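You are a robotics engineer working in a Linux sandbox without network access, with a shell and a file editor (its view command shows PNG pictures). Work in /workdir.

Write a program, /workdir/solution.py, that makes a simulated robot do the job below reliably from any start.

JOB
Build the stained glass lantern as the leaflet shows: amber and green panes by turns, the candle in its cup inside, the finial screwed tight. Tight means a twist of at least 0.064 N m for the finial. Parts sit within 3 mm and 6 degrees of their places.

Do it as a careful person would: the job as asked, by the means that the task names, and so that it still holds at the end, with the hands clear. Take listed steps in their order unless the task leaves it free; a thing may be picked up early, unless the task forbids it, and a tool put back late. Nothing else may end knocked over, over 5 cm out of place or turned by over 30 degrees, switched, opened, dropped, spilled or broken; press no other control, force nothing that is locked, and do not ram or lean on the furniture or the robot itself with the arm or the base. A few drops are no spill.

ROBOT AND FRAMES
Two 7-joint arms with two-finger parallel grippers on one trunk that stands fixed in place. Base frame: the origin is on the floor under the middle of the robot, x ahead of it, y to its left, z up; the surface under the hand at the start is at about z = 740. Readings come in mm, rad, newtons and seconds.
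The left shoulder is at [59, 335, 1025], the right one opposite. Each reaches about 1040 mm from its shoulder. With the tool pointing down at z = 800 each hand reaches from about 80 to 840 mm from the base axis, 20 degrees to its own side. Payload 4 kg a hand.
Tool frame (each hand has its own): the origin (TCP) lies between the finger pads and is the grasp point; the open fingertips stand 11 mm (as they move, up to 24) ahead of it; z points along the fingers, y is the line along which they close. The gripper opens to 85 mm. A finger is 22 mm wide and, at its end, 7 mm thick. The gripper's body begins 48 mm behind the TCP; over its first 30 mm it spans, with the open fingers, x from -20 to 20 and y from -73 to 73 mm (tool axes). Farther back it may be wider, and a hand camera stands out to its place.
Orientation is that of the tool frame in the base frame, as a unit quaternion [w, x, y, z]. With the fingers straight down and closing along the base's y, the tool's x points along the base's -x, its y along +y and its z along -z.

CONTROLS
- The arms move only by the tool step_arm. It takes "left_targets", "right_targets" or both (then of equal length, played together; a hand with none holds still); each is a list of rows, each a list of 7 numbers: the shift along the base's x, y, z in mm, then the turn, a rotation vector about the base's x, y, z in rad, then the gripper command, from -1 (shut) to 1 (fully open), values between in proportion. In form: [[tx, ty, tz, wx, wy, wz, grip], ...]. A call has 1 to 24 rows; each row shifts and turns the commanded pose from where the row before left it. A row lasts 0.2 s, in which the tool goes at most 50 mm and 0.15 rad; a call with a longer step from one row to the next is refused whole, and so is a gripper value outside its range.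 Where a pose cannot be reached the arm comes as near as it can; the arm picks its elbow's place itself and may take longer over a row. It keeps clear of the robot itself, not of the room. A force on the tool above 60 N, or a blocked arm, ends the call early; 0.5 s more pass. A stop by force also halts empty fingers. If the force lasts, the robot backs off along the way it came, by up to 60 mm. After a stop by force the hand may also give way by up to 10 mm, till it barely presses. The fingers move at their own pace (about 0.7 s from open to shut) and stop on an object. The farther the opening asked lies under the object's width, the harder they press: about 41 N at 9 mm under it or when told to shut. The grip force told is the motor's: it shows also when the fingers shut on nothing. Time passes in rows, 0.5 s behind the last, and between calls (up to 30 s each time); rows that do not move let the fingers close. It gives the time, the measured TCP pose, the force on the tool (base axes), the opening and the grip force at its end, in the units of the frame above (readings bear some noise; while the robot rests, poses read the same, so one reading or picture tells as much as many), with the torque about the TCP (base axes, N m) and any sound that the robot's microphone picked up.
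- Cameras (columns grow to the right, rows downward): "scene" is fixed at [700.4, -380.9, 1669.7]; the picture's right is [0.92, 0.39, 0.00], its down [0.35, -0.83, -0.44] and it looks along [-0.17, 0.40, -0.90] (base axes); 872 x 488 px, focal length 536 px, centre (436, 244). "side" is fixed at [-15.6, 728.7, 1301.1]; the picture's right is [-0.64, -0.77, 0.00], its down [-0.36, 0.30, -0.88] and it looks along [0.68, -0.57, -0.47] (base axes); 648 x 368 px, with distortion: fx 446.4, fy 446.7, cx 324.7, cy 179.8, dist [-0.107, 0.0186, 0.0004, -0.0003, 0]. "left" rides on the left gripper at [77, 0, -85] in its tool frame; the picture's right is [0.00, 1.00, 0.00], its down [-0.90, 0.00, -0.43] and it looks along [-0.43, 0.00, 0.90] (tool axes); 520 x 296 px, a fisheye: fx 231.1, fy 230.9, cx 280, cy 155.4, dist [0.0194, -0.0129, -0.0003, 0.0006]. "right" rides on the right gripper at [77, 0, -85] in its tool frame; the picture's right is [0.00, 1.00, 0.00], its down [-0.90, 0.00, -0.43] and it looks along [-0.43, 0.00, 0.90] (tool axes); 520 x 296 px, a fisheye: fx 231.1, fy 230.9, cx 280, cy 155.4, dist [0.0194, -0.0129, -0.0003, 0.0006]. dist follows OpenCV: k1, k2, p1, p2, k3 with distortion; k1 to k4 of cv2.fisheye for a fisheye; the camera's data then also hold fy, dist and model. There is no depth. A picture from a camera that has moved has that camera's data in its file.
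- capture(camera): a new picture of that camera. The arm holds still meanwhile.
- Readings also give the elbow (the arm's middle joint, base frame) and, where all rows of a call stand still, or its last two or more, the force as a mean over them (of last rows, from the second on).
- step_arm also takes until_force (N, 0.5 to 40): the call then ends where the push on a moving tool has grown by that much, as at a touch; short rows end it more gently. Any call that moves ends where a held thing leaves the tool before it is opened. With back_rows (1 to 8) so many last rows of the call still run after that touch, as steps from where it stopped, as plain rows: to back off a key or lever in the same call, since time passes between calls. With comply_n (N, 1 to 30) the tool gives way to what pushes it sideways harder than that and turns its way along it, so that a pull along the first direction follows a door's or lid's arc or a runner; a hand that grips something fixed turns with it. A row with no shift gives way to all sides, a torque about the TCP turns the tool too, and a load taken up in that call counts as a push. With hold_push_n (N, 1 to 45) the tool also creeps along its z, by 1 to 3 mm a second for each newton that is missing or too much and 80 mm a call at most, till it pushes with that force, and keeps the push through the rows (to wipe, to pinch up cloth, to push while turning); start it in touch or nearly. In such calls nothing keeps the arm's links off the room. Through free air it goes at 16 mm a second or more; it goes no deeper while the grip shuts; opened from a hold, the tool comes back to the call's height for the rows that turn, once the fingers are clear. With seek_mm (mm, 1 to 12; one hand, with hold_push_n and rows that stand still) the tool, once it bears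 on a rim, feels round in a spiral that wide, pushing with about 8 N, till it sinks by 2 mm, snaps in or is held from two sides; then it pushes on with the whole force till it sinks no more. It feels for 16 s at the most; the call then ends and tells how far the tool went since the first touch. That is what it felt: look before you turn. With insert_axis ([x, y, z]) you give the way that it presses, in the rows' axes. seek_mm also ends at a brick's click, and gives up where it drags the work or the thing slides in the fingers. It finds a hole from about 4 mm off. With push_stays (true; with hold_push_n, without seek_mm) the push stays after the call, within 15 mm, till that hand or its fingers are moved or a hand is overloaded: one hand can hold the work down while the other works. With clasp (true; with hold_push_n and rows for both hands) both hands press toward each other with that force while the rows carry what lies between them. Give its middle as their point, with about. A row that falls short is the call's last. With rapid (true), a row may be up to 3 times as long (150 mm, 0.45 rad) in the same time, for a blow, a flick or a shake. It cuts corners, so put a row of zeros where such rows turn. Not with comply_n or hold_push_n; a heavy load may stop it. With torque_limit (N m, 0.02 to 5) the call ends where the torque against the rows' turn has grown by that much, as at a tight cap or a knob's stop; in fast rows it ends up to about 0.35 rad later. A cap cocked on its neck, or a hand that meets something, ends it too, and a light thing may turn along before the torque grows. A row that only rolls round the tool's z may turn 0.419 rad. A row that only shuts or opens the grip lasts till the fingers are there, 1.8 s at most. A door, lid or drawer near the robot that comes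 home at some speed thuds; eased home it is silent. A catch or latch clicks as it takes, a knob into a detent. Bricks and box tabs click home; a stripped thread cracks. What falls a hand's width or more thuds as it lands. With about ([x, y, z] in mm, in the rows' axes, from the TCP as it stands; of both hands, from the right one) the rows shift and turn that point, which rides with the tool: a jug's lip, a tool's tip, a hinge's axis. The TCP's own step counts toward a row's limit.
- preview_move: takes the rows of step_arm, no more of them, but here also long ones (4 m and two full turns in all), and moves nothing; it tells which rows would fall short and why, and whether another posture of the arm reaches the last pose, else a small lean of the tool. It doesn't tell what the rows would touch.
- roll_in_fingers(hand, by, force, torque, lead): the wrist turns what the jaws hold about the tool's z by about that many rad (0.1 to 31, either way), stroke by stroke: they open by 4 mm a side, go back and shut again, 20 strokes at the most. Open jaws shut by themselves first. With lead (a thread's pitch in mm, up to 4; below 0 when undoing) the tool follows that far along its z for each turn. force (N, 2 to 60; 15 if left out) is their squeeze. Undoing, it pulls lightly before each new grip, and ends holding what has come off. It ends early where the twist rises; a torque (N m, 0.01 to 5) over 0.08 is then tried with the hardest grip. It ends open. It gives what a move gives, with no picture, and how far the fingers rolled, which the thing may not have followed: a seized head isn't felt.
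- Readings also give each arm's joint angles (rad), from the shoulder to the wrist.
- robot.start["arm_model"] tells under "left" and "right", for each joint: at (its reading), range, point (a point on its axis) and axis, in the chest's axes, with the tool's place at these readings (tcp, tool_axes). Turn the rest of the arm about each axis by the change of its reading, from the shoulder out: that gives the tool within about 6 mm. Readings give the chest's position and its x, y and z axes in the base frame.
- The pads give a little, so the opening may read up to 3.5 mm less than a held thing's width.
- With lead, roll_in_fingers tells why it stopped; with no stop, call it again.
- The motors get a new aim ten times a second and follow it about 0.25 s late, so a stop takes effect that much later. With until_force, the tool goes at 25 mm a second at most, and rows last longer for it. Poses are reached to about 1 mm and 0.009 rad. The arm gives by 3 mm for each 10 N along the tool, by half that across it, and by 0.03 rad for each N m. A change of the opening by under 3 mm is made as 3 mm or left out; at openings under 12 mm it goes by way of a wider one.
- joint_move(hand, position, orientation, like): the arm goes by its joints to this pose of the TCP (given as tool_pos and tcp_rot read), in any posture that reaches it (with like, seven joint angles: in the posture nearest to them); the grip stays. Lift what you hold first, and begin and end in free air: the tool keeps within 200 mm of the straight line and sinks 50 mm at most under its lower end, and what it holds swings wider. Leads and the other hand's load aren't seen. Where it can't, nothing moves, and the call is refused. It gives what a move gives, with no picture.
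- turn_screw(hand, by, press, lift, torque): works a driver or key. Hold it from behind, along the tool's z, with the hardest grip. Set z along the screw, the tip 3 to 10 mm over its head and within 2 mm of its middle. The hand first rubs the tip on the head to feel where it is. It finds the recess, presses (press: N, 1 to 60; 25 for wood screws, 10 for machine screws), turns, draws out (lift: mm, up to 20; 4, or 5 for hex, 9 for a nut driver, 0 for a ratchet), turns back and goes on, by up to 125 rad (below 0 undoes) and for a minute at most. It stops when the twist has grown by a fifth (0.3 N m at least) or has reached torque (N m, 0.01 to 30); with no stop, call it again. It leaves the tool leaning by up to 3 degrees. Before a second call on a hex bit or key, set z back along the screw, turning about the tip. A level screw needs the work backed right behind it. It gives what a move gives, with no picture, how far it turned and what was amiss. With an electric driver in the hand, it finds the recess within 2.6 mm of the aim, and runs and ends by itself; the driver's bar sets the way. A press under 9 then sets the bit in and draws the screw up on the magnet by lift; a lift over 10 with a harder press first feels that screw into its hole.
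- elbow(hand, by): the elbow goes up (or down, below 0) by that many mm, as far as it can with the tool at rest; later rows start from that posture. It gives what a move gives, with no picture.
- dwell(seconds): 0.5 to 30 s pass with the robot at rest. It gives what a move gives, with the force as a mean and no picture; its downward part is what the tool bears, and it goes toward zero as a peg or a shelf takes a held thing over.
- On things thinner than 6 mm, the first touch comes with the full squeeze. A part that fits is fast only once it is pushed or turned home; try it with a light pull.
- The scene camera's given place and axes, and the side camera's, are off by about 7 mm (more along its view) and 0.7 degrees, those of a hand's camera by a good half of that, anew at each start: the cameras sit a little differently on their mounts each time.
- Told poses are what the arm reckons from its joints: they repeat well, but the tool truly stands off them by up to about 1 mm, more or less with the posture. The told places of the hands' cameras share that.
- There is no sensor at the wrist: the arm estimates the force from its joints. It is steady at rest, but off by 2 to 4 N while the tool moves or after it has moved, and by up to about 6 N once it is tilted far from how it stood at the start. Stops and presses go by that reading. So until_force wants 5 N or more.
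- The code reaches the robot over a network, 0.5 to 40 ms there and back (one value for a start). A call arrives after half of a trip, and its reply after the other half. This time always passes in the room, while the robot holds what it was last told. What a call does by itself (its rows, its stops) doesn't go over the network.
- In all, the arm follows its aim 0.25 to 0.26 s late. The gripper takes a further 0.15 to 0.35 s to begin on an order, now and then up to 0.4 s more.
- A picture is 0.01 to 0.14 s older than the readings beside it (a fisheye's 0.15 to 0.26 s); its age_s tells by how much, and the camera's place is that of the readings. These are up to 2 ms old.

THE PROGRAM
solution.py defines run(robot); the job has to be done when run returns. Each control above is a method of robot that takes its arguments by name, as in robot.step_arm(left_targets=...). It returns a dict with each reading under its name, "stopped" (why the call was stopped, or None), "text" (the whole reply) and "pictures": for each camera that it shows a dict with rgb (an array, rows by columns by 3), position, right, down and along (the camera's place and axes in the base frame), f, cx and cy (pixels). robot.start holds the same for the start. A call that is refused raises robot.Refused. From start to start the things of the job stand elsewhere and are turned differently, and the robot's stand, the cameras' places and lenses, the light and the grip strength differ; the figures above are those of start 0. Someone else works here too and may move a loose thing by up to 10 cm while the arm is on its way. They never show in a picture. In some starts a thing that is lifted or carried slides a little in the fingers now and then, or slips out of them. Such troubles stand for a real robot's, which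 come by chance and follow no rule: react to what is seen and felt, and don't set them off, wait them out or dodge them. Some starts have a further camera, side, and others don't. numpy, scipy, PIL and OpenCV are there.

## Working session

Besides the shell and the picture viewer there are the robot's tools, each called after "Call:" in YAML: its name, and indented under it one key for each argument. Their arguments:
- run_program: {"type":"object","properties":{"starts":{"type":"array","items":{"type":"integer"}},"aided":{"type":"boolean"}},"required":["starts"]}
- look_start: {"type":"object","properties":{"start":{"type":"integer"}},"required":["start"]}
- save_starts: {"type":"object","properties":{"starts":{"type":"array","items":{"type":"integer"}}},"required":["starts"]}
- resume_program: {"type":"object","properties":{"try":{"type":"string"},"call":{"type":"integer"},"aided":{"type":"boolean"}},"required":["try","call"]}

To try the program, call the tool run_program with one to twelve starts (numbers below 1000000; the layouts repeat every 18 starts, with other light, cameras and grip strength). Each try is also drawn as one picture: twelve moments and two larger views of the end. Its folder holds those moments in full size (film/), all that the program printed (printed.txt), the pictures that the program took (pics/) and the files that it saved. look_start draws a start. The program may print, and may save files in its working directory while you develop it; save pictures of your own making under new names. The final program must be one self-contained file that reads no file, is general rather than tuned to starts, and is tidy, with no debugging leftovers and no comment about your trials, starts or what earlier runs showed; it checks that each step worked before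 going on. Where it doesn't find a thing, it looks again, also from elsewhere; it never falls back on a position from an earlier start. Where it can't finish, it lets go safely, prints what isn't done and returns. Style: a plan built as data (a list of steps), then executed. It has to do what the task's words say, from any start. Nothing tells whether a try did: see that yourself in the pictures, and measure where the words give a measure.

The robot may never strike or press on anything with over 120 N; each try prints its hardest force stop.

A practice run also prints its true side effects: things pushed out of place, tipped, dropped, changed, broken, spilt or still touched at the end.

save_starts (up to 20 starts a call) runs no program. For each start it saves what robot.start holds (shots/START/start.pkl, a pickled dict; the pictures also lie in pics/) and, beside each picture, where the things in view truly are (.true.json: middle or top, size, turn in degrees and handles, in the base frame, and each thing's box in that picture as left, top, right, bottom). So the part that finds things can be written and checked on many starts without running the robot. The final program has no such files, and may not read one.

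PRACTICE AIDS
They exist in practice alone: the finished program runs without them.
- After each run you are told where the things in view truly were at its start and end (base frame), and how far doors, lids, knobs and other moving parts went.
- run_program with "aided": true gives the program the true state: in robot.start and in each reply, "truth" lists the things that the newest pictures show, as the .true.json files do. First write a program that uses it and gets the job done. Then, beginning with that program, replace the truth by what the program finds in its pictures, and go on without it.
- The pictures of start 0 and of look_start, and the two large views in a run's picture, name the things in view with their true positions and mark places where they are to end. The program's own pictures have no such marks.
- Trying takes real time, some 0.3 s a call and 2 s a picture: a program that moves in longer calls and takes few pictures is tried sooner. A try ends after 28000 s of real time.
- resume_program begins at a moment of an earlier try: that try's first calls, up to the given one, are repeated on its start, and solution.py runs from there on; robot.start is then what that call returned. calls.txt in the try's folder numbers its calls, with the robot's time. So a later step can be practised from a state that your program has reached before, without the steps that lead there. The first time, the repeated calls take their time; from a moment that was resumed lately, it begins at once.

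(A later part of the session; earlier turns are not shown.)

View /workdir/tmp/leaf.png

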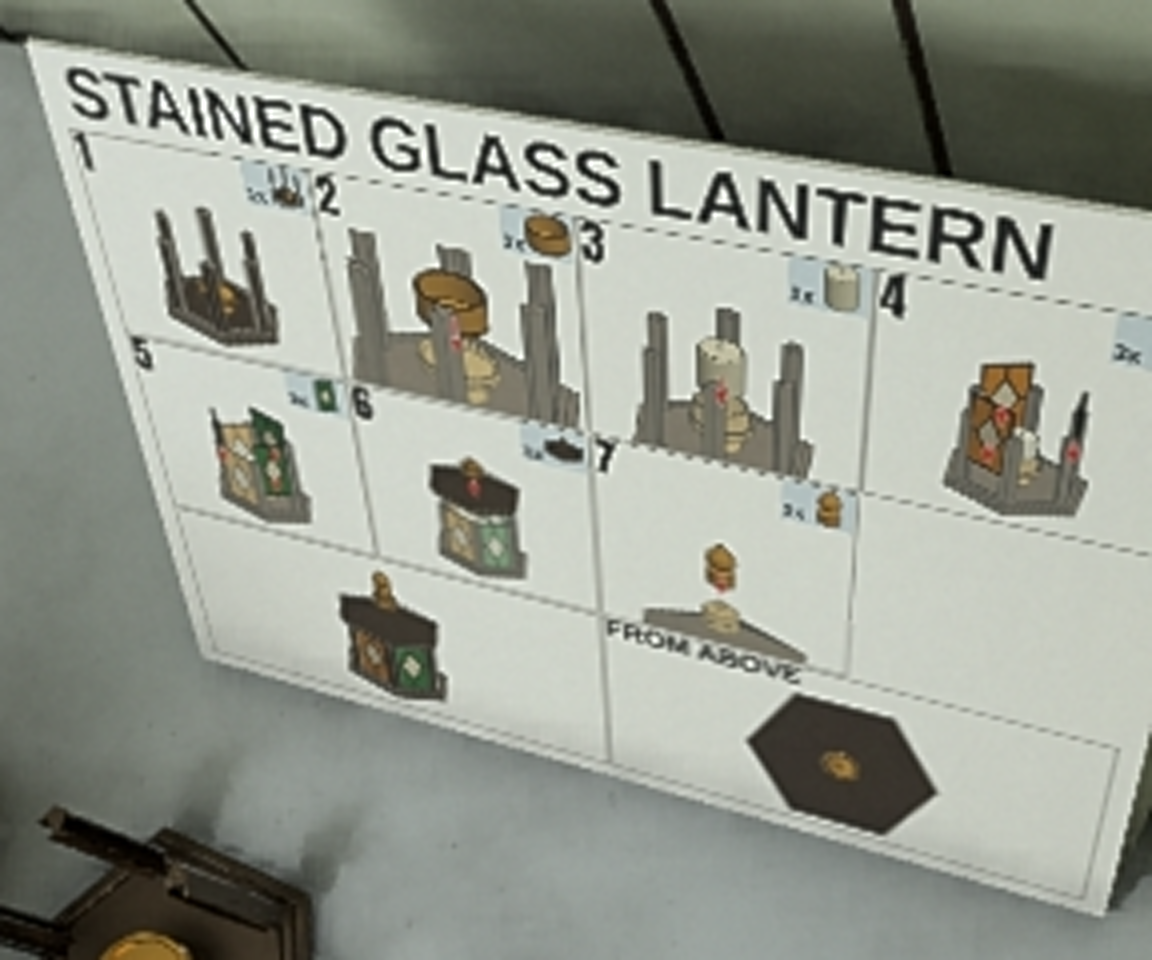

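View /workdir/tmp/sheet0.png

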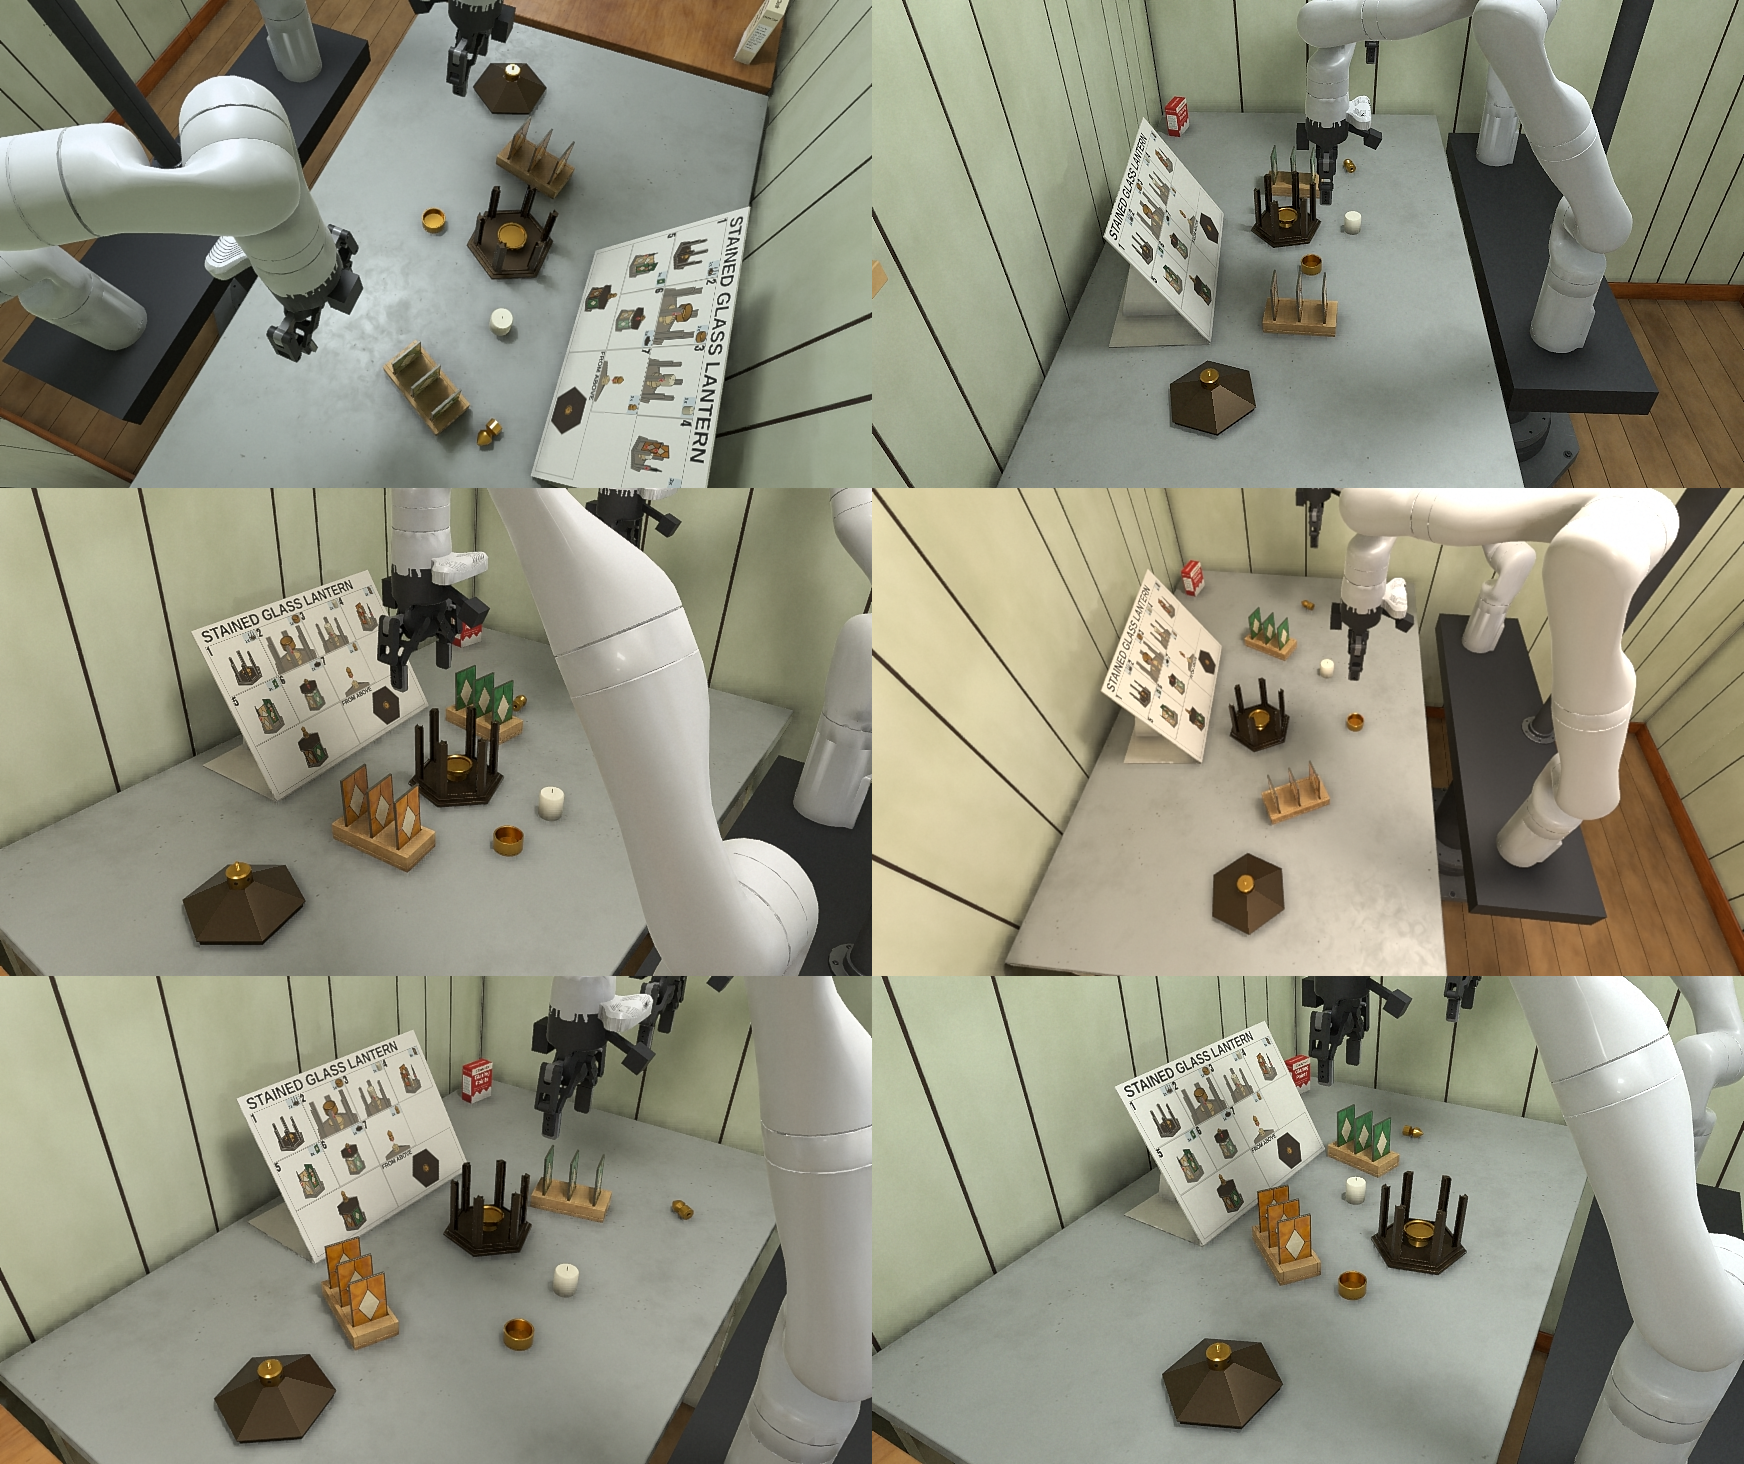

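View /workdir/tmp/sheet1.png

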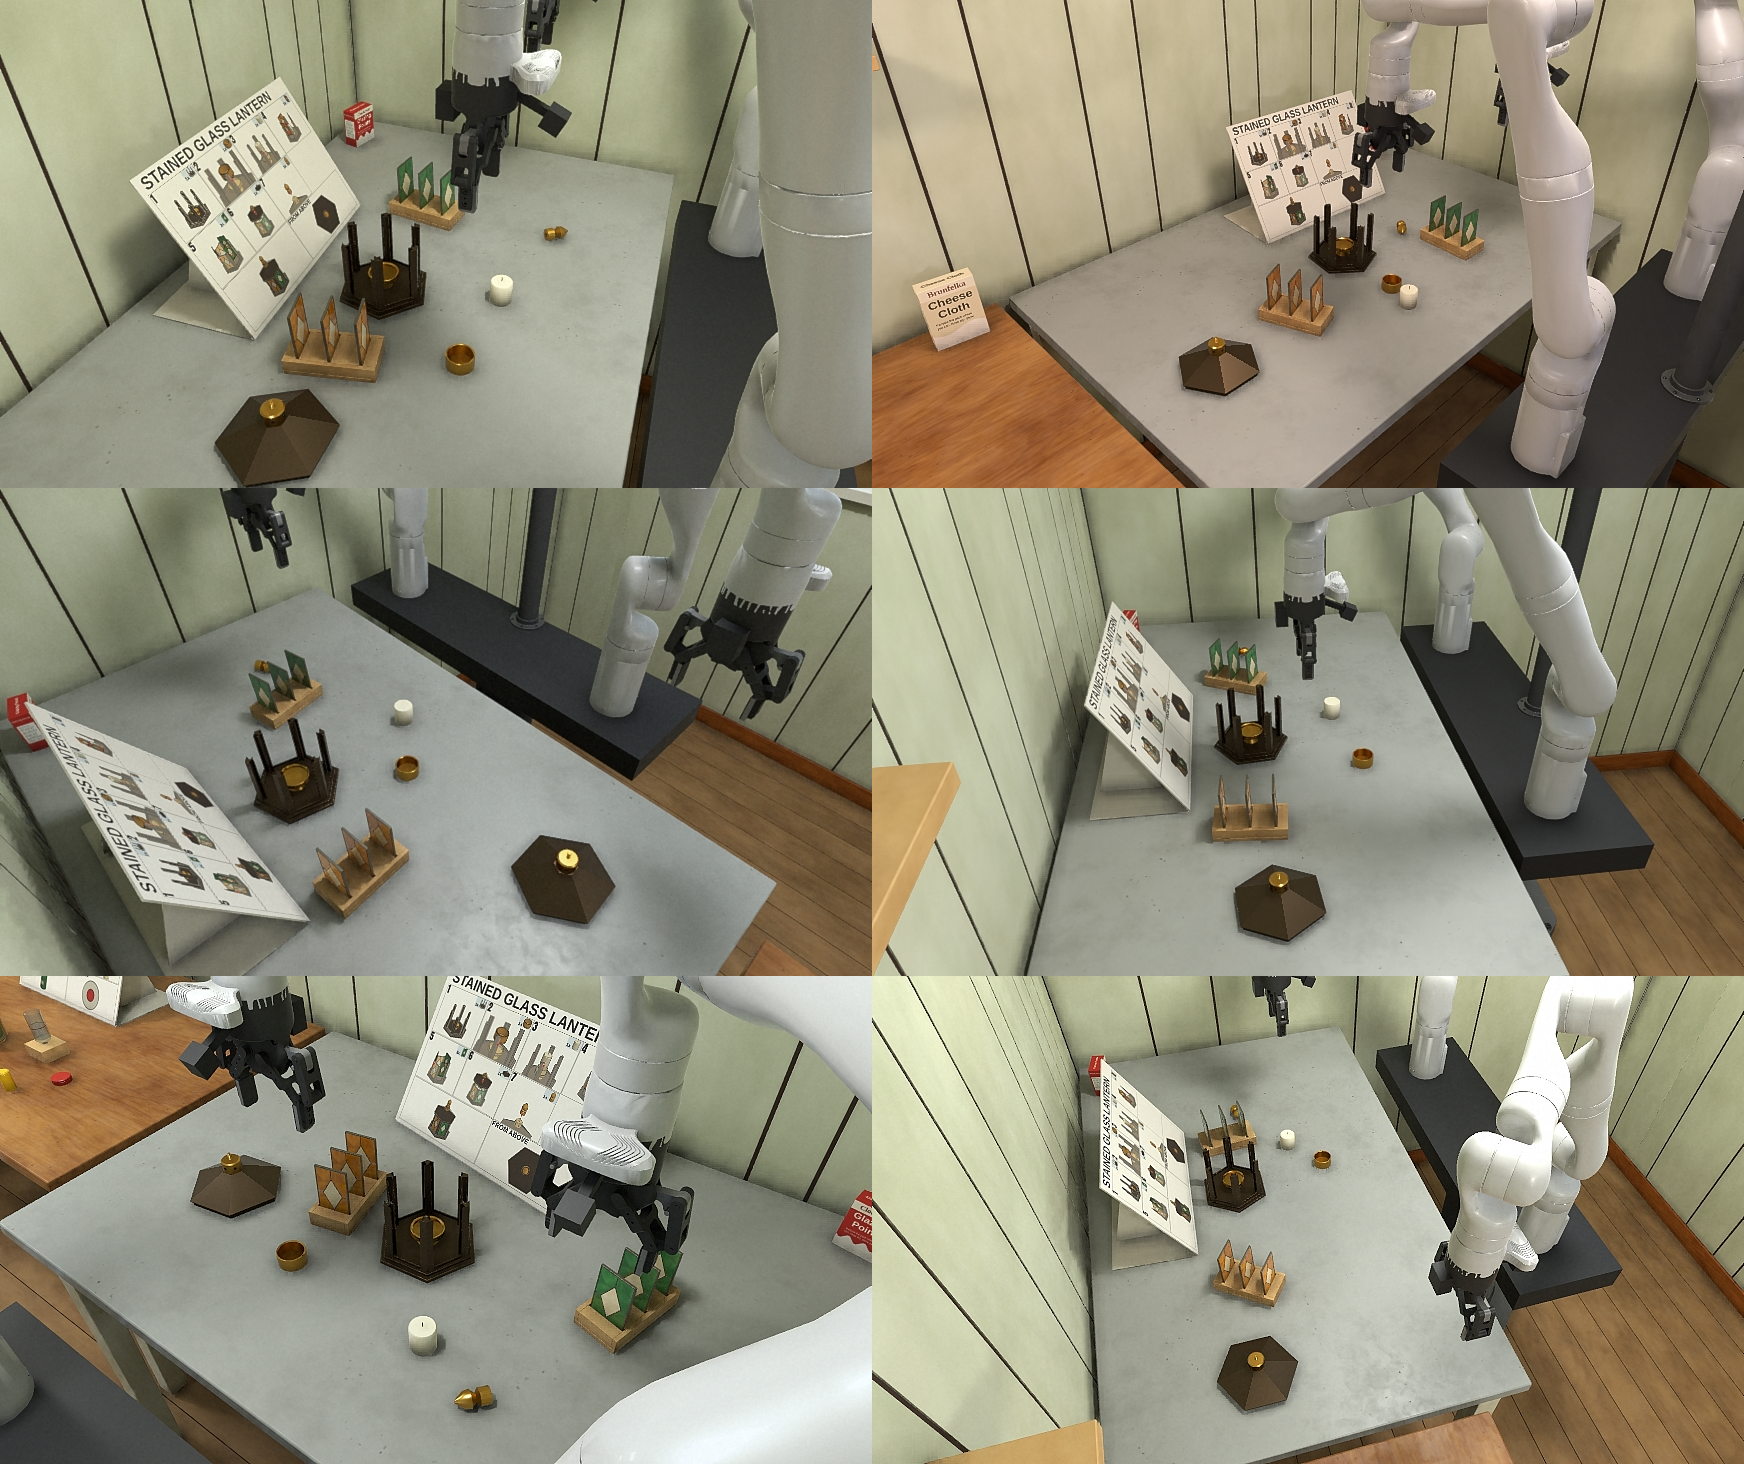

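View /workdir/tmp/sheet2.png

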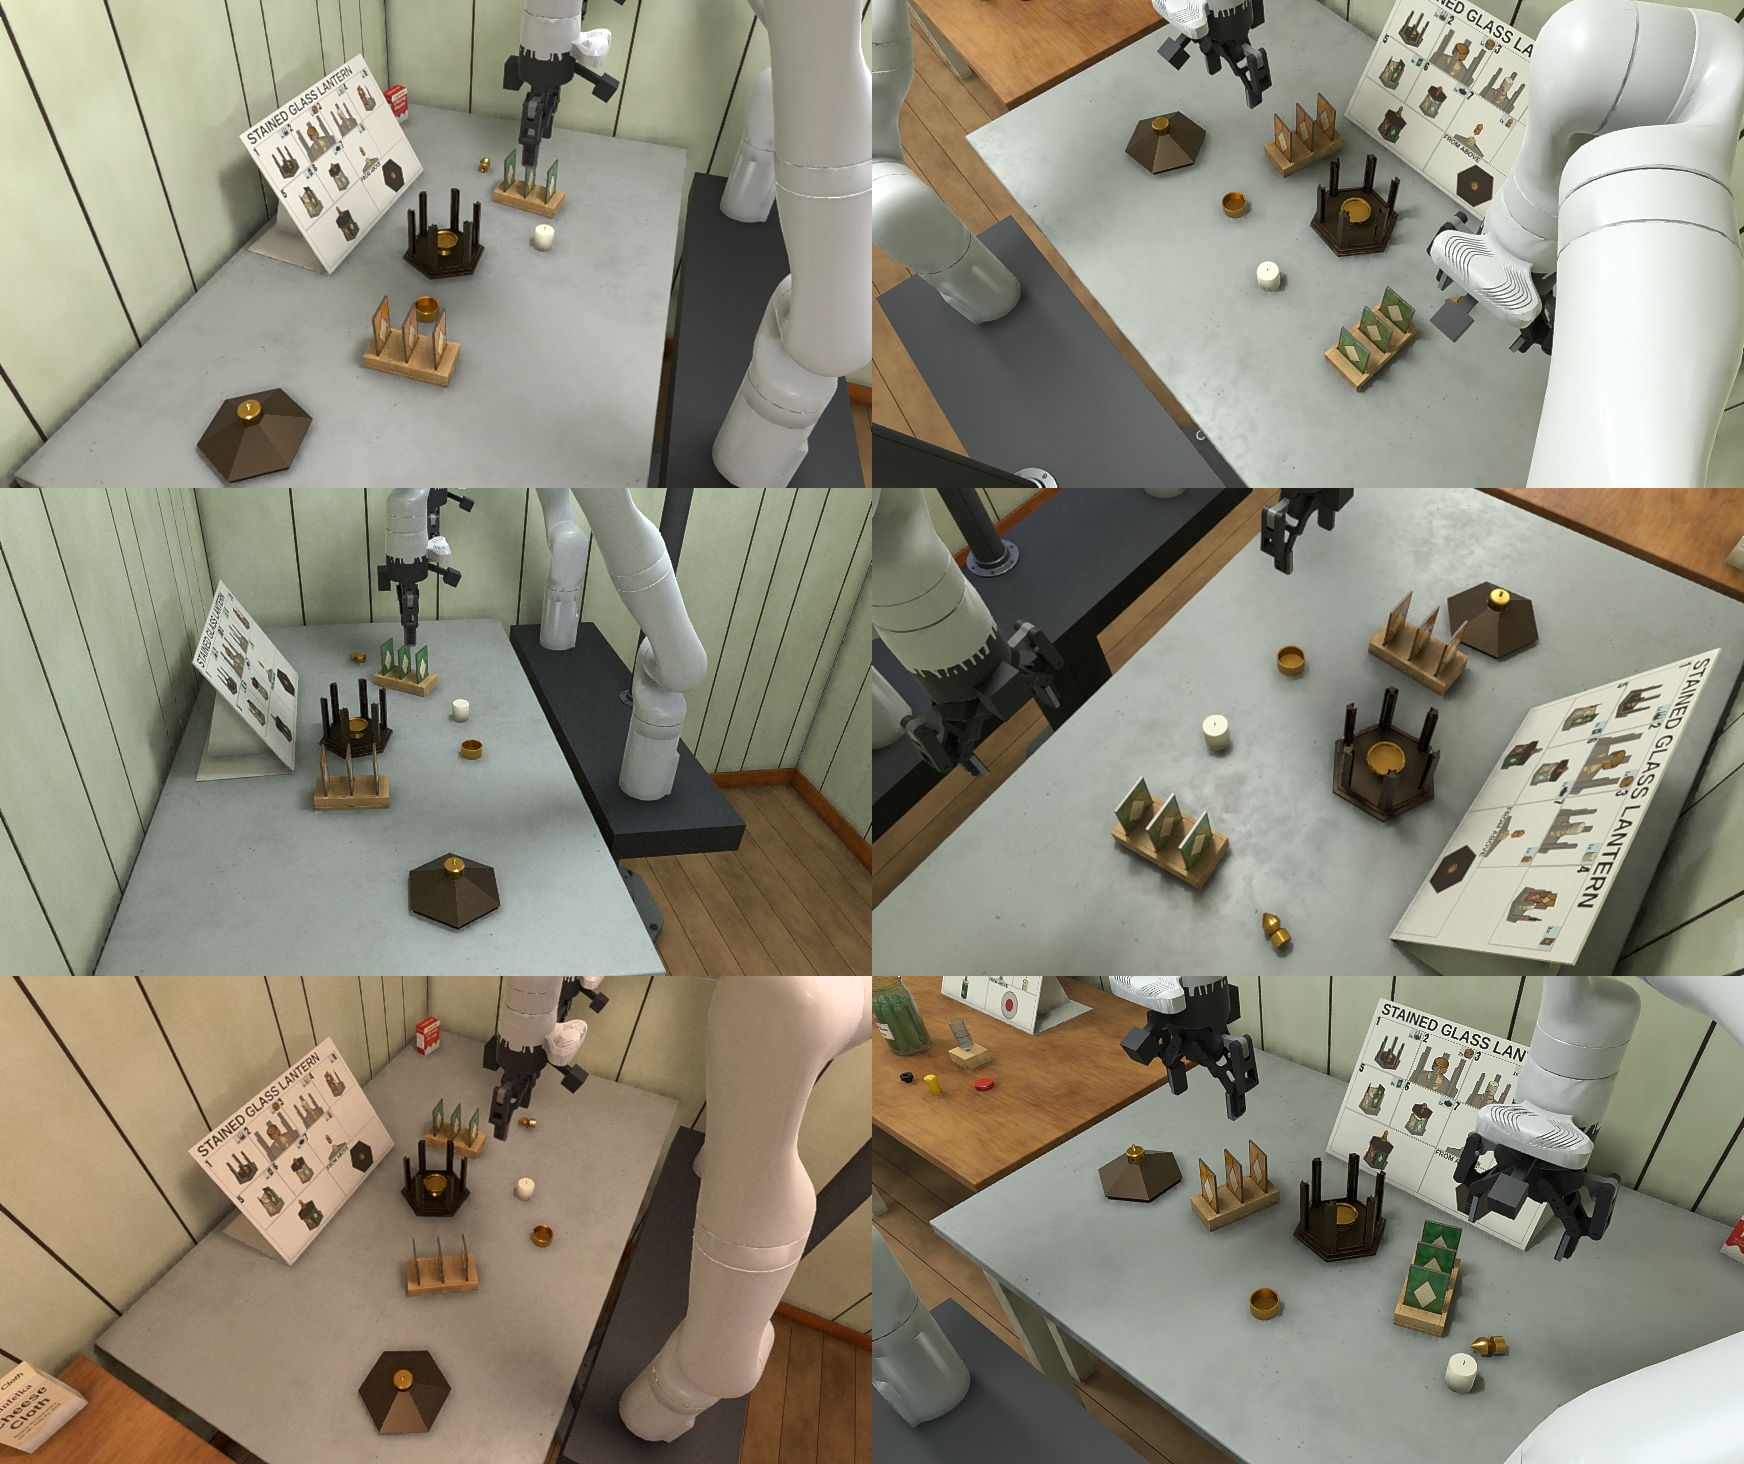

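```bash
cd /workdir; python3 -c "
import json,pickle,glob
for i in range(18):
    d=pickle.load(open(f'shots/{i}/start.pkl','rb'))
    T={}
    for f in glob.glob(f'shots/{i}/pics/*.true.json'):
        for t in json.load(open(f))['things']:
            T[(t['name'],tuple(t['centre']))]=t
    print(i,list(d['pictures']),d['left_tool_pos'],d['right_tool_pos'], d['pictures']['scene']['position'],d['pictures']['scene']['f'],d['pictures']['left']['f'],d['pictures']['left']['rgb'].shape)
    s=''
    for k,t in sorted(T.items()):
        if 'pane' in k[0] and 'rack' not in k[0]: continue
        s+=' %s %s y%d t%d;'%(k[0].split()[-1],[int(x) for x in t['centre']],t['yaw'],t['tilt'])
    print('   ',s)
"
```

```text
0 ['scene', 'right', 'left', 'side'] [501.2, 208.6, 1027.4] [488.7, -238.1, 1056.7] [ 700.4 -380.9 1669.7] 536.5 231.1 (296, 520, 3)
     cup [494, 74, 752] y-109 t0; finial [725, -253, 752] y68 t89; candle [682, -71, 761] y-141 t0; frame [646, 88, 797] y85 t0; roof [519, 448, 778] y81 t0; rack [604, -223, 754] y-117 t0; rack [634, 268, 754] y-105 t0;
1 ['scene', 'right', 'left', 'side'] [503.1, 206.5, 995.3] [411.8, -203.5, 1087.6] [ 496.  1259.9 1683.2] 670.4 231.1 (296, 520, 3)
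     cup [533, 147, 752] y-143 t0; finial [450, -264, 752] y112 t89; candle [443, 6, 761] y25 t0; frame [596, 2, 797] y-167 t0; leaflet [828, 173, 873] y-85 t0; roof [693, 503, 778] y164 t0; rack [548, 308, 754] y-93 t0; rack [586, -163, 754] y-95 t0;
2 ['scene', 'right', 'left', 'side'] [531.1, 115.0, 1012.3] [457.8, -293.2, 1055.0] [   6.   756.  1384.9] 670.4 231.1 (296, 520, 3)
     cup [411, 65, 752] y-12 t0; finial [639, -335, 752] y97 t89; candle [402, -46, 761] y102 t0; frame [574, -26, 797] y105 t0; leaflet [874, -2, 873] y-88 t0; roof [620, 385, 778] y158 t0; rack [564, 171, 754] y-86 t0; rack [651, -219, 754] y-98 t0;
3 ['scene', 'right', 'left', 'side'] [448.7, 100.5, 1042.0] [569.7, -411.7, 1012.2] [ 485.2  753.4 1659.2] 441.3 231.1 (296, 520, 3)
     cup [424, 29, 752] y-128 t0; finial [596, -449, 752] y150 t89; candle [511, -150, 761] y168 t0; frame [669, 61, 797] y148 t0; roof [625, 485, 778] y-19 t0; rack [553, 268, 754] y-63 t0; rack [687, -251, 754] y-113 t0;
4 ['scene', 'right', 'left', 'side'] [429.7, 164.5, 1066.8] [435.1, -148.5, 1086.1] [  97.3  911.  1463.3] 670.4 231.1 (296, 520, 3)
     cup [420, 265, 752] y-128 t0; finial [341, -203, 752] y147 t89; candle [416, 123, 761] y-51 t0; frame [604, 61, 797] y105 t0; roof [629, 555, 778] y-79 t0; rack [522, -106, 754] y-77 t0; rack [650, 362, 754] y-116 t0;
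5 ['scene', 'right', 'left', 'side'] [538.8, 69.9, 1065.1] [466.4, -279.8, 1072.8] [ 172.8  844.3 1388.8] 614.4 231.1 (296, 520, 3)
     cup [464, 163, 752] y86 t0; finial [567, -397, 752] y-1 t89; candle [572, -86, 761] y-128 t0; frame [411, 4, 797] y-166 t0; leaflet [825, -36, 873] y-93 t0; roof [537, 416, 778] y-158 t0; rack [603, 134, 754] y-129 t0; rack [624, -237, 754] y-105 t0;
6 ['scene', 'right', 'left', 'side'] [429.2, 164.7, 1058.4] [467.9, -278.4, 1091.8] [ 243.3  787.1 1436.8] 619.6 231.1 (296, 520, 3)
     cup [445, 167, 752] y46 t0; finial [383, -220, 752] y38 t89; candle [431, 0, 761] y-62 t0; frame [628, 48, 797] y-71 t0; roof [625, 384, 778] y-88 t0; rack [624, 231, 754] y-76 t0; rack [651, -206, 754] y-96 t0;
7 ['scene', 'right', 'left', 'side'] [481.4, 252.1, 1079.1] [439.6, -135.5, 1098.7] [-204.8 1133.  1603.8] 670.4 231.1 (296, 520, 3)
     cup [527, 135, 752] y-14 t0; finial [663, -76, 752] y-47 t89; candle [463, 159, 761] y-173 t0; frame [692, 116, 797] y109 t0; roof [594, 573, 778] y150 t0; rack [541, -117, 754] y-92 t0; rack [599, 361, 754] y-69 t0;
8 ['scene', 'right', 'left', 'side'] [317.4, 564.3, 1064.4] [506.3, -198.4, 1048.0] [ 932.3  708.9 1509.9] 535.3 231.1 (296, 520, 3)
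     cup [508, 175, 752] y123 t0; finial [538, -284, 752] y-61 t89; candle [418, 62, 761] y-80 t0; frame [681, 66, 797] y48 t0; roof [480, 515, 778] y-176 t0; rack [567, -147, 754] y-79 t0;
9 ['scene', 'right', 'left', 'side'] [521.2, 153.4, 998.9] [469.2, -274.9, 1079.9] [ 659.1 1260.7 1632.1] 670.4 231.1 (296, 520, 3)
     cup [398, 152, 752] y140 t0; finial [630, -354, 752] y-10 t89; candle [436, -34, 761] y116 t0; frame [631, 52, 797] y-115 t0; leaflet [858, 51, 873] y-90 t0; roof [610, 511, 778] y154 t0; rack [646, 319, 754] y-95 t0; rack [653, -208, 754] y-117 t0;
10 ['scene', 'right', 'left', 'side'] [436.9, 142.1, 1047.0] [480.1, -255.1, 1018.1] [  13.7 -397.  1479.1] 660.4 231.1 (296, 520, 3)
     cup [454, 194, 752] y26 t0; finial [407, -166, 752] y-41 t89; candle [443, -63, 761] y121 t0; frame [602, 46, 797] y95 t0; roof [524, 396, 778] y-21 t0; rack [606, 209, 754] y-78 t0; rack [656, -263, 754] y-105 t0;
11 ['scene', 'right', 'left', 'side'] [437.3, 616.3, 1044.1] [507.1, -287.8, 1007.4] [ 784.  1054.8 1887.5] 619.4 231.1 (296, 520, 3)
     cup [461, -39, 752] y-143 t0; finial [636, -278, 752] y-79 t89; candle [531, -126, 761] y-92 t0; frame [696, -11, 797] y87 t0; roof [746, 491, 778] y60 t0; rack [682, -182, 754] y-84 t0;
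12 ['scene', 'right', 'left', 'side'] [432.8, 155.6, 1079.6] [468.1, -276.3, 1076.5] [ 291.6  957.2 1518.6] 627.3 231.1 (296, 520, 3)
     cup [585, 211, 752] y-161 t0; finial [636, -305, 752] y97 t89; candle [437, -53, 761] y178 t0; frame [614, 42, 797] y-89 t0; roof [725, 532, 778] y-83 t0; rack [503, -198, 754] y-98 t0; rack [567, 321, 754] y-87 t0;
13 ['scene', 'right', 'left', 'side'] [511.7, 183.3, 1035.9] [459.6, -289.8, 1096.0] [ 173.3 -344.4 1613. ] 571.8 231.1 (296, 520, 3)
     cup [478, 190, 752] y25 t0; finial [628, -222, 752] y148 t89; candle [424, 31, 761] y81 t0; frame [619, 18, 797] y-36 t0; roof [475, 405, 778] y156 t0; rack [468, -170, 754] y-89 t0; rack [665, 204, 754] y-100 t0;
14 ['scene', 'right', 'left', 'side'] [511.2, 183.2, 1033.6] [436.5, -144.8, 1077.5] [ 598.4 1345.  1556.5] 670.4 231.1 (296, 520, 3)
     cup [381, 183, 752] y2 t0; finial [618, -276, 752] y153 t89; candle [384, 40, 761] y-80 t0; frame [623, 101, 797] y-48 t0; leaflet [855, 10, 873] y-88 t0; roof [472, 570, 778] y-153 t0; rack [498, -134, 754] y-123 t0; rack [632, 306, 754] y-93 t0;
15 ['scene', 'right', 'left', 'side'] [532.8, 106.1, 1015.2] [458.5, -291.3, 1041.9] [ 882.3 -419.9 1619.5] 670.4 231.1 (296, 520, 3)
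     cup [506, 107, 752] y111 t0; finial [728, -248, 752] y-22 t89; candle [495, -67, 761] y-121 t0; frame [725, 27, 797] y121 t0; roof [729, 369, 778] y-177 t0; rack [544, -230, 754] y-85 t0; rack [666, 230, 754] y-94 t0;
16 ['scene', 'right', 'left', 'side'] [440.8, 130.8, 1088.6] [495.9, -221.8, 1025.3] [ 248.7  729.  1609. ] 478.3 231.1 (296, 520, 3)
     cup [351, 71, 752] y-124 t0; finial [525, -265, 752] y-163 t89; candle [434, -29, 761] y-161 t0; frame [619, 67, 797] y27 t0; roof [441, 499, 778] y30 t0; rack [496, 264, 754] y-54 t0; rack [658, -112, 754] y-85 t0;
17 ['scene', 'right', 'left', 'side'] [439.8, 135.2, 1082.1] [484.1, -247.5, 1047.9] [  -6.6 -335.8 1482.7] 623.5 231.1 (296, 520, 3)
     cup [434, 60, 752] y60 t0; finial [563, -240, 752] y-49 t89; candle [493, -232, 761] y-27 t0; frame [644, 65, 797] y-162 t0; roof [538, 446, 778] y-61 t0; rack [584, 250, 754] y-110 t0; rack [601, -125, 754] y-74 t0;
```

```bash
mkdir -p /workdir/dev && cd /workdir && cat > dev/lib0.py <<'EOF'
import numpy as np, pickle
from scipy.spatial.transform import Rotation as Rot

def quat_to_mat(q):
    return Rot.from_quat([q[1], q[2], q[3], q[0]]).as_matrix()

def rz(a):
    return Rot.from_rotvec([0, 0, a]).as_matrix()

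DOWN = np.diag([-1.0, 1.0, -1.0])
CAM_P = np.array([77.0, 0, -85])
CAM_R = np.array([[0, 1, 0], [-0.9026, 0, -0.4305], [-0.4305, 0, 0.9026]]).T

class Arm:
    def __init__(s, robot, side):
        s.robot, s.side = robot, side
        s.grip = 1.0
        s.read(robot.start)
    def read(s, r):
        s.last = r
        s.p = np.array(r[s.side + '_tool_pos'], float)
        s.R = quat_to_mat(r[s.side + '_tcp_rot'])
        s.q = np.array(r[s.side + '_joint angles'])
        s.F = np.array(r[s.side + '_wrist_force'])
        s.w = r[s.side + '_grip_width']
    def rows(s, p, R, step=45.0, turn=0.14):
        d = np.asarray(p, float) - s.p
        w = Rot.from_matrix(R @ s.R.T).as_rotvec()
        n = max(1, int(np.ceil(max(np.linalg.norm(d) / step, np.linalg.norm(w) / turn))))
        return [[*(d / n), *(w / n), s.grip] for _ in range(n)]
    def play(s, rows, **kw):
        for i in range(0, len(rows), 24):
            r = s.robot.step_arm(**{s.side + '_targets': [[float(x) for x in row] for row in rows[i:i + 24]]}, **kw)
            s.read(r)
            if r['stopped']:
                print('STOPPED', r['stopped'])
                break
        return r
    def go(s, p, R=None, step=45.0, **kw):
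        return s.play(s.rows(p, s.R if R is None else R, step), **kw)
    def look(s, target, dist, R):
        """camera axis through target"""
        along = R @ CAM_R[:, 2]
        cam = np.asarray(target, float) - along * dist
        return s.go(cam - R @ CAM_P, R)
EOF
cat > dev/explore1.py <<'EOF'
def run(robot):
    L, Rr = Arm(robot, 'left'), Arm(robot, 'right')
    log = []
    def snap(a, tag):
        r = robot.capture(camera=a.side)
        a.read(r)
        pic = r['pictures'][a.side]
        log.append(dict(tag=tag, side=a.side, p=a.p, R=a.R, pic=pic))
        print(tag, a.p, a.q)
        return r
    def ry(a): return Rot.from_rotvec([0, a, 0]).as_matrix()
    print([k for k in robot.start], robot.start.get('truth'))
    r = L.go([560, 88, 960], DOWN); print(r['text']); print(list(r), list(r['pictures']))
    r = snap(L, 'frame_hi'); print(r['text'])
    L.go([690, 88, 890], DOWN); snap(L, 'frame_top')
    L.go([600, 88, 890], DOWN); snap(L, 'frame_obl')
    L.go([520, 88, 880], DOWN);
    L.look([646, 88, 800], 190, ry(-0.6) @ DOWN); snap(L, 'frame_side')
    L.go([520, 88, 900], DOWN)
    L.go([494, 74, 800], DOWN); snap(L, 'cup')
    L.go([494, 74, 900], DOWN)
    L.go([590, 280, 890], rz(-0.26) @ DOWN); snap(L, 'rack')
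    L.go([660, 260, 890], rz(-0.26) @ DOWN); snap(L, 'rack2')
    L.go([600, 330, 890], rz(-1.8) @ DOWN); snap(L, 'rack3')
    L.go([519, 448, 890], DOWN)
    L.go([519, 448, 850], DOWN); snap(L, 'roof')
    L.go([400, 448, 880], DOWN)
    L.look([519, 448, 790], 190, ry(-0.6) @ DOWN); snap(L, 'roof_side')
    L.go([400, 448, 1000], DOWN)
    Rr.go([682, -71, 900], DOWN)
    Rr.go([682, -71, 820], DOWN); snap(Rr, 'candle')
    Rr.go([682, -71, 920], DOWN)
    Rr.go([725, -253, 920], DOWN)
    Rr.go([725, -253, 890], DOWN); snap(Rr, 'finial')
    Rr.go([650, -100, 980], DOWN)
    for y in (-130, -30, 70):
        Rr.go([720, y, 950], ry(-0.7) @ DOWN); snap(Rr, 'leaflet')
    pickle.dump(log, open('log.pkl', 'wb'))
EOF
cat dev/lib0.py dev/explore1.py > solution.py; python3 -c "
import json
for f in ['scene','side','left','right']:
    for t in json.load(open(f'shots/1/pics/000_{f}.true.json'))['things']:
        if 'leaf' in t['name']: print(t)
"
```

```text
{'name': 'lantern leaflet', 'centre': [828.0, 173.0, 873.0], 'size': [420.0, 193.0, 265.0], 'yaw': -85.0, 'tilt': 0, 'foot_top_z': [740.0, 1005.0], 'box': [231, 117, 352, 348]}
{'name': 'lantern leaflet', 'centre': [828.0, 173.0, 873.0], 'size': [420.0, 193.0, 265.0], 'yaw': -85.0, 'tilt': 0, 'foot_top_z': [740.0, 1005.0], 'box': [205, 98, 366, 252]}
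{'name': 'lantern leaflet', 'centre': [828.0, 173.0, 873.0], 'size': [420.0, 193.0, 265.0], 'yaw': -85.0, 'tilt': 0, 'foot_top_z': [740.0, 1005.0], 'box': [123, 208, 385, 363]}
{'name': 'lantern leaflet', 'centre': [828.0, 173.0, 873.0], 'size': [420.0, 193.0, 265.0], 'yaw': -85.0, 'tilt': 0, 'foot_top_z': [740.0, 1005.0], 'box': [327, 195, 511, 345]}
```

Call:
run_program:
  starts: [0]
  aided: true

```text
start 0: the program crashed; ended at 2 s after 2 calls; force stops 0; side effects: none; picture: runs/002_start0/film.png
truly, at the start (base frame, mm): lantern frame middle [646.0, 88.0, 797.0], turned 85.0 degrees; candle cup middle [494.0, 74.0, 752.0], turned -109.0 degrees; lantern candle middle [682.0, -71.0, 761.0], turned -141.0 degrees; amber pane middle [589.0, 280.0, 798.0], turned -105.0 degrees; amber pane middle [636.0, 267.0, 798.0], turned -105.0 degrees; amber pane middle [682.0, 255.0, 798.0], turned -105.0 degrees; green pane middle [563.0, -201.0, 798.0], turned -117.0 degrees; green pane middle [606.0, -224.0, 798.0], turned -117.0 degrees; green pane middle [648.0, -246.0, 798.0], turned -117.0 degrees; lantern roof middle [519.0, 448.0, 778.0], turned 81.0 degrees; finial middle [725.0, -253.0, 752.0], turned 68.0 degrees; pane rack middle [634.0, 268.0, 754.0], turned -105.0 degrees; pane rack middle [604.0, -223.0, 754.0], turned -117.0 degrees
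truly, at the end (base frame, mm): lantern frame middle [646.0, 88.0, 797.0], turned 85.0 degrees; candle cup middle [494.0, 74.0, 752.0], turned -109.0 degrees; lantern candle middle [682.0, -71.0, 761.0], turned -141.0 degrees; amber pane middle [589.0, 280.0, 798.0], turned -105.0 degrees; amber pane middle [636.0, 267.0, 798.0], turned -105.0 degrees; amber pane middle [682.0, 255.0, 798.0], turned -105.0 degrees; green pane middle [563.0, -201.0, 798.0], turned -117.0 degrees; green pane middle [606.0, -224.0, 798.0], turned -117.0 degrees; green pane middle [648.0, -246.0, 798.0], turned -117.0 degrees; lantern roof middle [519.0, 448.0, 778.0], turned 81.0 degrees; finial middle [725.0, -253.0, 752.0], turned 68.0 degrees; pane rack middle [634.0, 268.0, 754.0], turned -105.0 degrees; pane rack middle [604.0, -223.0, 754.0], turned -117.0 degrees; lantern leaflet middle [901.0, -72.0, 873.0], turned -89.0 degrees
}, {'name': 'green pane', 'centre': [648.0, -246.0, 798.0], 'size': [56.0, 4.0, 100.0], 'yaw': -117.0, 'tilt': 2, 'foot_top_z': [748.0, 848.0]}, {'name': 'lantern roof', 'centre': [519.0, 448.0, 778.0], 'size': [164.0, 142.0, 76.0], 'yaw': 81.0, 'tilt': 0, 'foot_top_z': [740.0, 816.0]}, {'name': 'finial', 'centre': [725.0, -253.0, 752.0], 'size': [25.0, 25.0, 46.0], 'yaw': 68.0, 'tilt': 89, 'foot_top_z': [739.0, 765.0]}, {'name': 'pane rack', 'centre': [634.0, 268.0, 754.0], 'size': [72.0, 140.0, 28.0], 'yaw': -105.0, 'tilt': 0, 'foot_top_z': [740.0, 768.0]}, {'name': 'pane rack', 'centre': [604.0, -223.0, 754.0], 'size': [72.0, 140.0, 28.0], 'yaw': -117.0, 'tilt': 0, 'foot_top_z': [740.0, 768.0]}]
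time_s: 2.1
left_tool_pos: [560.1, 89.3, 961.0]
left_tcp_rot: [0.001, 0.0, 1.0, 0.0]
left_wrist_force: [-0.9, -2.3, 0.2]
left_wrist_torque: [0.28, -0.17, -0.02]
left_grip_width: 85.2
left_finger_force: 0.0
left_joint angles: [0.162, 0.716, -0.567, 1.199, 0.374, 1.325, 2.436]
left_elbow: [331.1, 292.0, 1344.1]
right_tool_pos: [488.6, -237.9, 1056.7]
right_tcp_rot: [0.001, 0.001, 1.0, 0.0]
right_wrist_force: [0.1, -0.3, 0.3]
right_wrist_torque: [0.05, 0.02, -0.01]
right_grip_width: 85.2
right_finger_force: 0.1
right_joint angles: [-0.482, 0.548, -1.168, 1.422, 0.501, 1.492, 2.471]
right_elbow: [246.1, -437.1, 1387.0]
left joints allow a turn about the tool's z of: [0.873, -6.283]
chest position: [-0.1, -0.2, 1024.8]
chest axes: [[1.0, 0.0, 0.0], [0.0, 1.0, 0.0], [0.0, 0.0, 1.0]]
['stopped', 'text', 'time_s', 'left_tool_pos', 'left_tcp_rot', 'left_wrist_force', 'left_wrist_torque', 'left_grip_width', 'left_finger_force', 'left_joint angles', 'left_elbow', 'right_tool_pos', 'right_tcp_rot', 'right_wrist_force', 'right_wrist_torque', 'right_grip_width', 'right_finger_force', 'right_joint angles', 'right_elbow', "left joints allow a turn about the tool's z of", 'chest position', 'chest axes', 'truth', 'pictures'] []
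Traceback (most recent call last):
  File "solution.py", line 59, in run
    r = snap(L, 'frame_hi'); print(r['text'])
  File "solution.py", line 51, in snap
    a.read(r)
    ~~~~~~^^^
  File "solution.py", line 21, in read
    s.p = np.array(r[s.side + '_tool_pos'], float)
                   ~^^^^^^^^^^^^^^^^^^^^^^
KeyError: 'left_tool_pos'
```

```bash
cd /workdir; sed -i 's/^        a.read(r)$//; s/^    print(\[k for k in robot.start\].*$//' dev/explore1.py; sed -i "s/r = L.go(\[560, 88, 960\], DOWN); print.*/L.go([560, 88, 960], DOWN)/" dev/explore1.py; cat dev/lib0.py dev/explore1.py > solution.py
```

```text
(no output)
```

Call:
run_program:
  starts: [0]

```text
start 0: the program ran to its end; ended at 41 s after 40 calls; force stops 0; side effects: none; picture: runs/003_start0/film.png
truly, at the start (base frame, mm): lantern frame middle [646.0, 88.0, 797.0], turned 85.0 degrees; candle cup middle [494.0, 74.0, 752.0], turned -109.0 degrees; lantern candle middle [682.0, -71.0, 761.0], turned -141.0 degrees; amber pane middle [589.0, 280.0, 798.0], turned -105.0 degrees; amber pane middle [636.0, 267.0, 798.0], turned -105.0 degrees; amber pane middle [682.0, 255.0, 798.0], turned -105.0 degrees; green pane middle [563.0, -201.0, 798.0], turned -117.0 degrees; green pane middle [606.0, -224.0, 798.0], turned -117.0 degrees; green pane middle [648.0, -246.0, 798.0], turned -117.0 degrees; lantern roof middle [519.0, 448.0, 778.0], turned 81.0 degrees; finial middle [725.0, -253.0, 752.0], turned 68.0 degrees; pane rack middle [634.0, 268.0, 754.0], turned -105.0 degrees; pane rack middle [604.0, -223.0, 754.0], turned -117.0 degrees
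truly, at the end (base frame, mm): lantern frame middle [646.0, 88.0, 797.0], turned 85.0 degrees; candle cup middle [494.0, 74.0, 752.0], turned -109.0 degrees; lantern candle middle [682.0, -71.0, 761.0], turned -141.0 degrees; amber pane middle [589.0, 280.0, 798.0], turned -105.0 degrees; amber pane middle [636.0, 267.0, 798.0], turned -105.0 degrees; amber pane middle [682.0, 255.0, 798.0], turned -105.0 degrees; green pane middle [563.0, -201.0, 798.0], turned -117.0 degrees; green pane middle [606.0, -224.0, 798.0], turned -117.0 degrees; green pane middle [648.0, -246.0, 798.0], turned -117.0 degrees; lantern roof middle [519.0, 448.0, 778.0], turned 81.0 degrees; finial middle [725.0, -253.0, 752.0], turned 68.0 degrees; lantern leaflet middle [901.0, -72.0, 873.0], turned -89.0 degrees; pane rack middle [634.0, 268.0, 754.0], turned -105.0 degrees; pane rack middle [604.0, -223.0, 754.0], turned -117.0 degrees
frame_hi [560.1  88.5 960.1] [ 0.164  0.717 -0.567  1.199  0.374  1.325  2.435]
taken
frame_top [690.2  88.2 890.3] [ 0.232  1.087 -0.504  0.632  0.442  1.489  2.62 ]
frame_obl [600.1  87.  889. ] [ 0.175  0.866 -0.534  1.147  0.422  1.234  2.452]
frame_side [593.4  87.5 868.5] [0.682 0.604 0.131 1.871 0.997 0.293 1.634]
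cup [493.6  73.5 799.8] [ 0.236  0.81  -0.49   1.616  0.476  0.836  2.218]
rack [590.4 279.3 889.2] [-0.264  0.766 -0.649  1.407  0.476  1.129  2.944]
rack2 [660.6 260.5 891.5] [-0.148  0.908 -0.618  1.087  0.506  1.283  2.986]
rack3 [638.4 281.7 889.5] [-0.34   1.525 -2.066  1.197  1.726  2.049  3.06 ]
roof [519.6 447.8 850. ] [-0.929  1.349 -1.691  1.669  1.339  1.665  2.377]
roof_side [466.  447.8 858.8] [-1.288  1.438 -1.829  2.393  1.826  1.395  1.984]
candle [682.8 -70.9 820.5] [ 0.154  1.216 -0.869  0.752  0.812  1.408  2.429]
finial [ 724.9 -252.6  890.4] [-0.112  1.134 -0.885  0.688  0.778  1.529  2.74 ]
leaflet [ 720.4 -128.7  950.2] [-0.021  0.754 -0.747  1.531  1.346  0.749  1.78 ]
leaflet [720.8 -31.3 948.8] [ 0.204  0.836 -0.712  1.353  1.323  0.878  1.744]
leaflet [719.6  69.4 951. ] [ 0.417  0.96  -0.712  1.073  1.302  1.031  1.794]
```

```bash
cd /workdir; ls -R runs | head -80
```

```text
runs:
002_start0
003_start0

runs/002_start0:
calls.txt
film
film.png
pics
printed.txt
solution.py

runs/002_start0/film:
00_0s.png
01_0s.png
02_0s.png
03_0s.png
04_0s.png
05_0s.png
06_2s.png
07_2s.png
08_2s.png
09_2s.png
10_2s.png
11_2s.png

runs/002_start0/pics:
000_left.json
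000_left.png
000_right.json
000_right.png
000_scene.json
000_scene.png
000_side.json
000_side.png
002_left.json
002_left.png

runs/003_start0:
calls.txt
film
film.png
log.pkl
pics
printed.txt
solution.py

runs/003_start0/film:
00_0s.png
01_6s.png
02_6s.png
03_11s.png
04_17s.png
05_22s.png
06_22s.png
07_28s.png
08_34s.png
09_39s.png
10_39s.png
11_41s.png

runs/003_start0/pics:
000_left.json
000_left.png
000_right.json
000_right.png
000_scene.json
000_scene.png
000_side.json
000_side.png
002_left.json
002_left.png
004_left.json
004_left.png
007_left.json
007_left.png
010_left.json
010_left.png
014_left.json
014_left.png
```

```bash
cd /workdir; cat runs/003_start0/calls.txt | head -20; cat > dev/sheet.py <<'EOF'
import sys,pickle,cv2,numpy as np
def sheet(ims,out,scale=2,cols=2,gamma=1.0,labels=None):
    o=[]
    for k,im in enumerate(ims):
        im=(255*(im/255.)**gamma).astype(np.uint8)
        im=cv2.resize(im[...,::-1],None,fx=scale,fy=scale,interpolation=cv2.INTER_CUBIC)
        if labels: cv2.putText(im,str(labels[k]),(5,18),0,0.6,(0,255,255),2)
        o.append(im)
    while len(o)%cols: o.append(o[0]*0)
    cv2.imwrite(out,np.vstack([np.hstack(o[i:i+cols]) for i in range(0,len(o),cols)]))
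EOF
python3 -c "
import sys; sys.path.insert(0,'dev')
from sheet import *
log=pickle.load(open('runs/003_start0/log.pkl','rb'))
for k in range(4):
    s=log[k*4:k*4+4]
    sheet([e['pic']['rgb'] for e in s],f'tmp/e{k}.png',2,2,0.7,[e['tag'] for e in s])
"
```

```text
1 2.1 s step_arm
2 2.1 s capture
3 3.6 s step_arm
4 3.6 s capture
5 5.5 s step_arm
6 5.5 s capture
7 6.5 s step_arm
8 8.3 s step_arm
9 8.3 s capture
10 10.7 s step_arm
11 11.8 s step_arm
12 11.9 s capture
13 13.2 s step_arm
14 14.9 s step_arm
15 14.9 s capture
16 16.6 s step_arm
17 16.6 s capture
18 19.9 s step_arm
19 19.9 s capture
20 22.4 s step_arm
```

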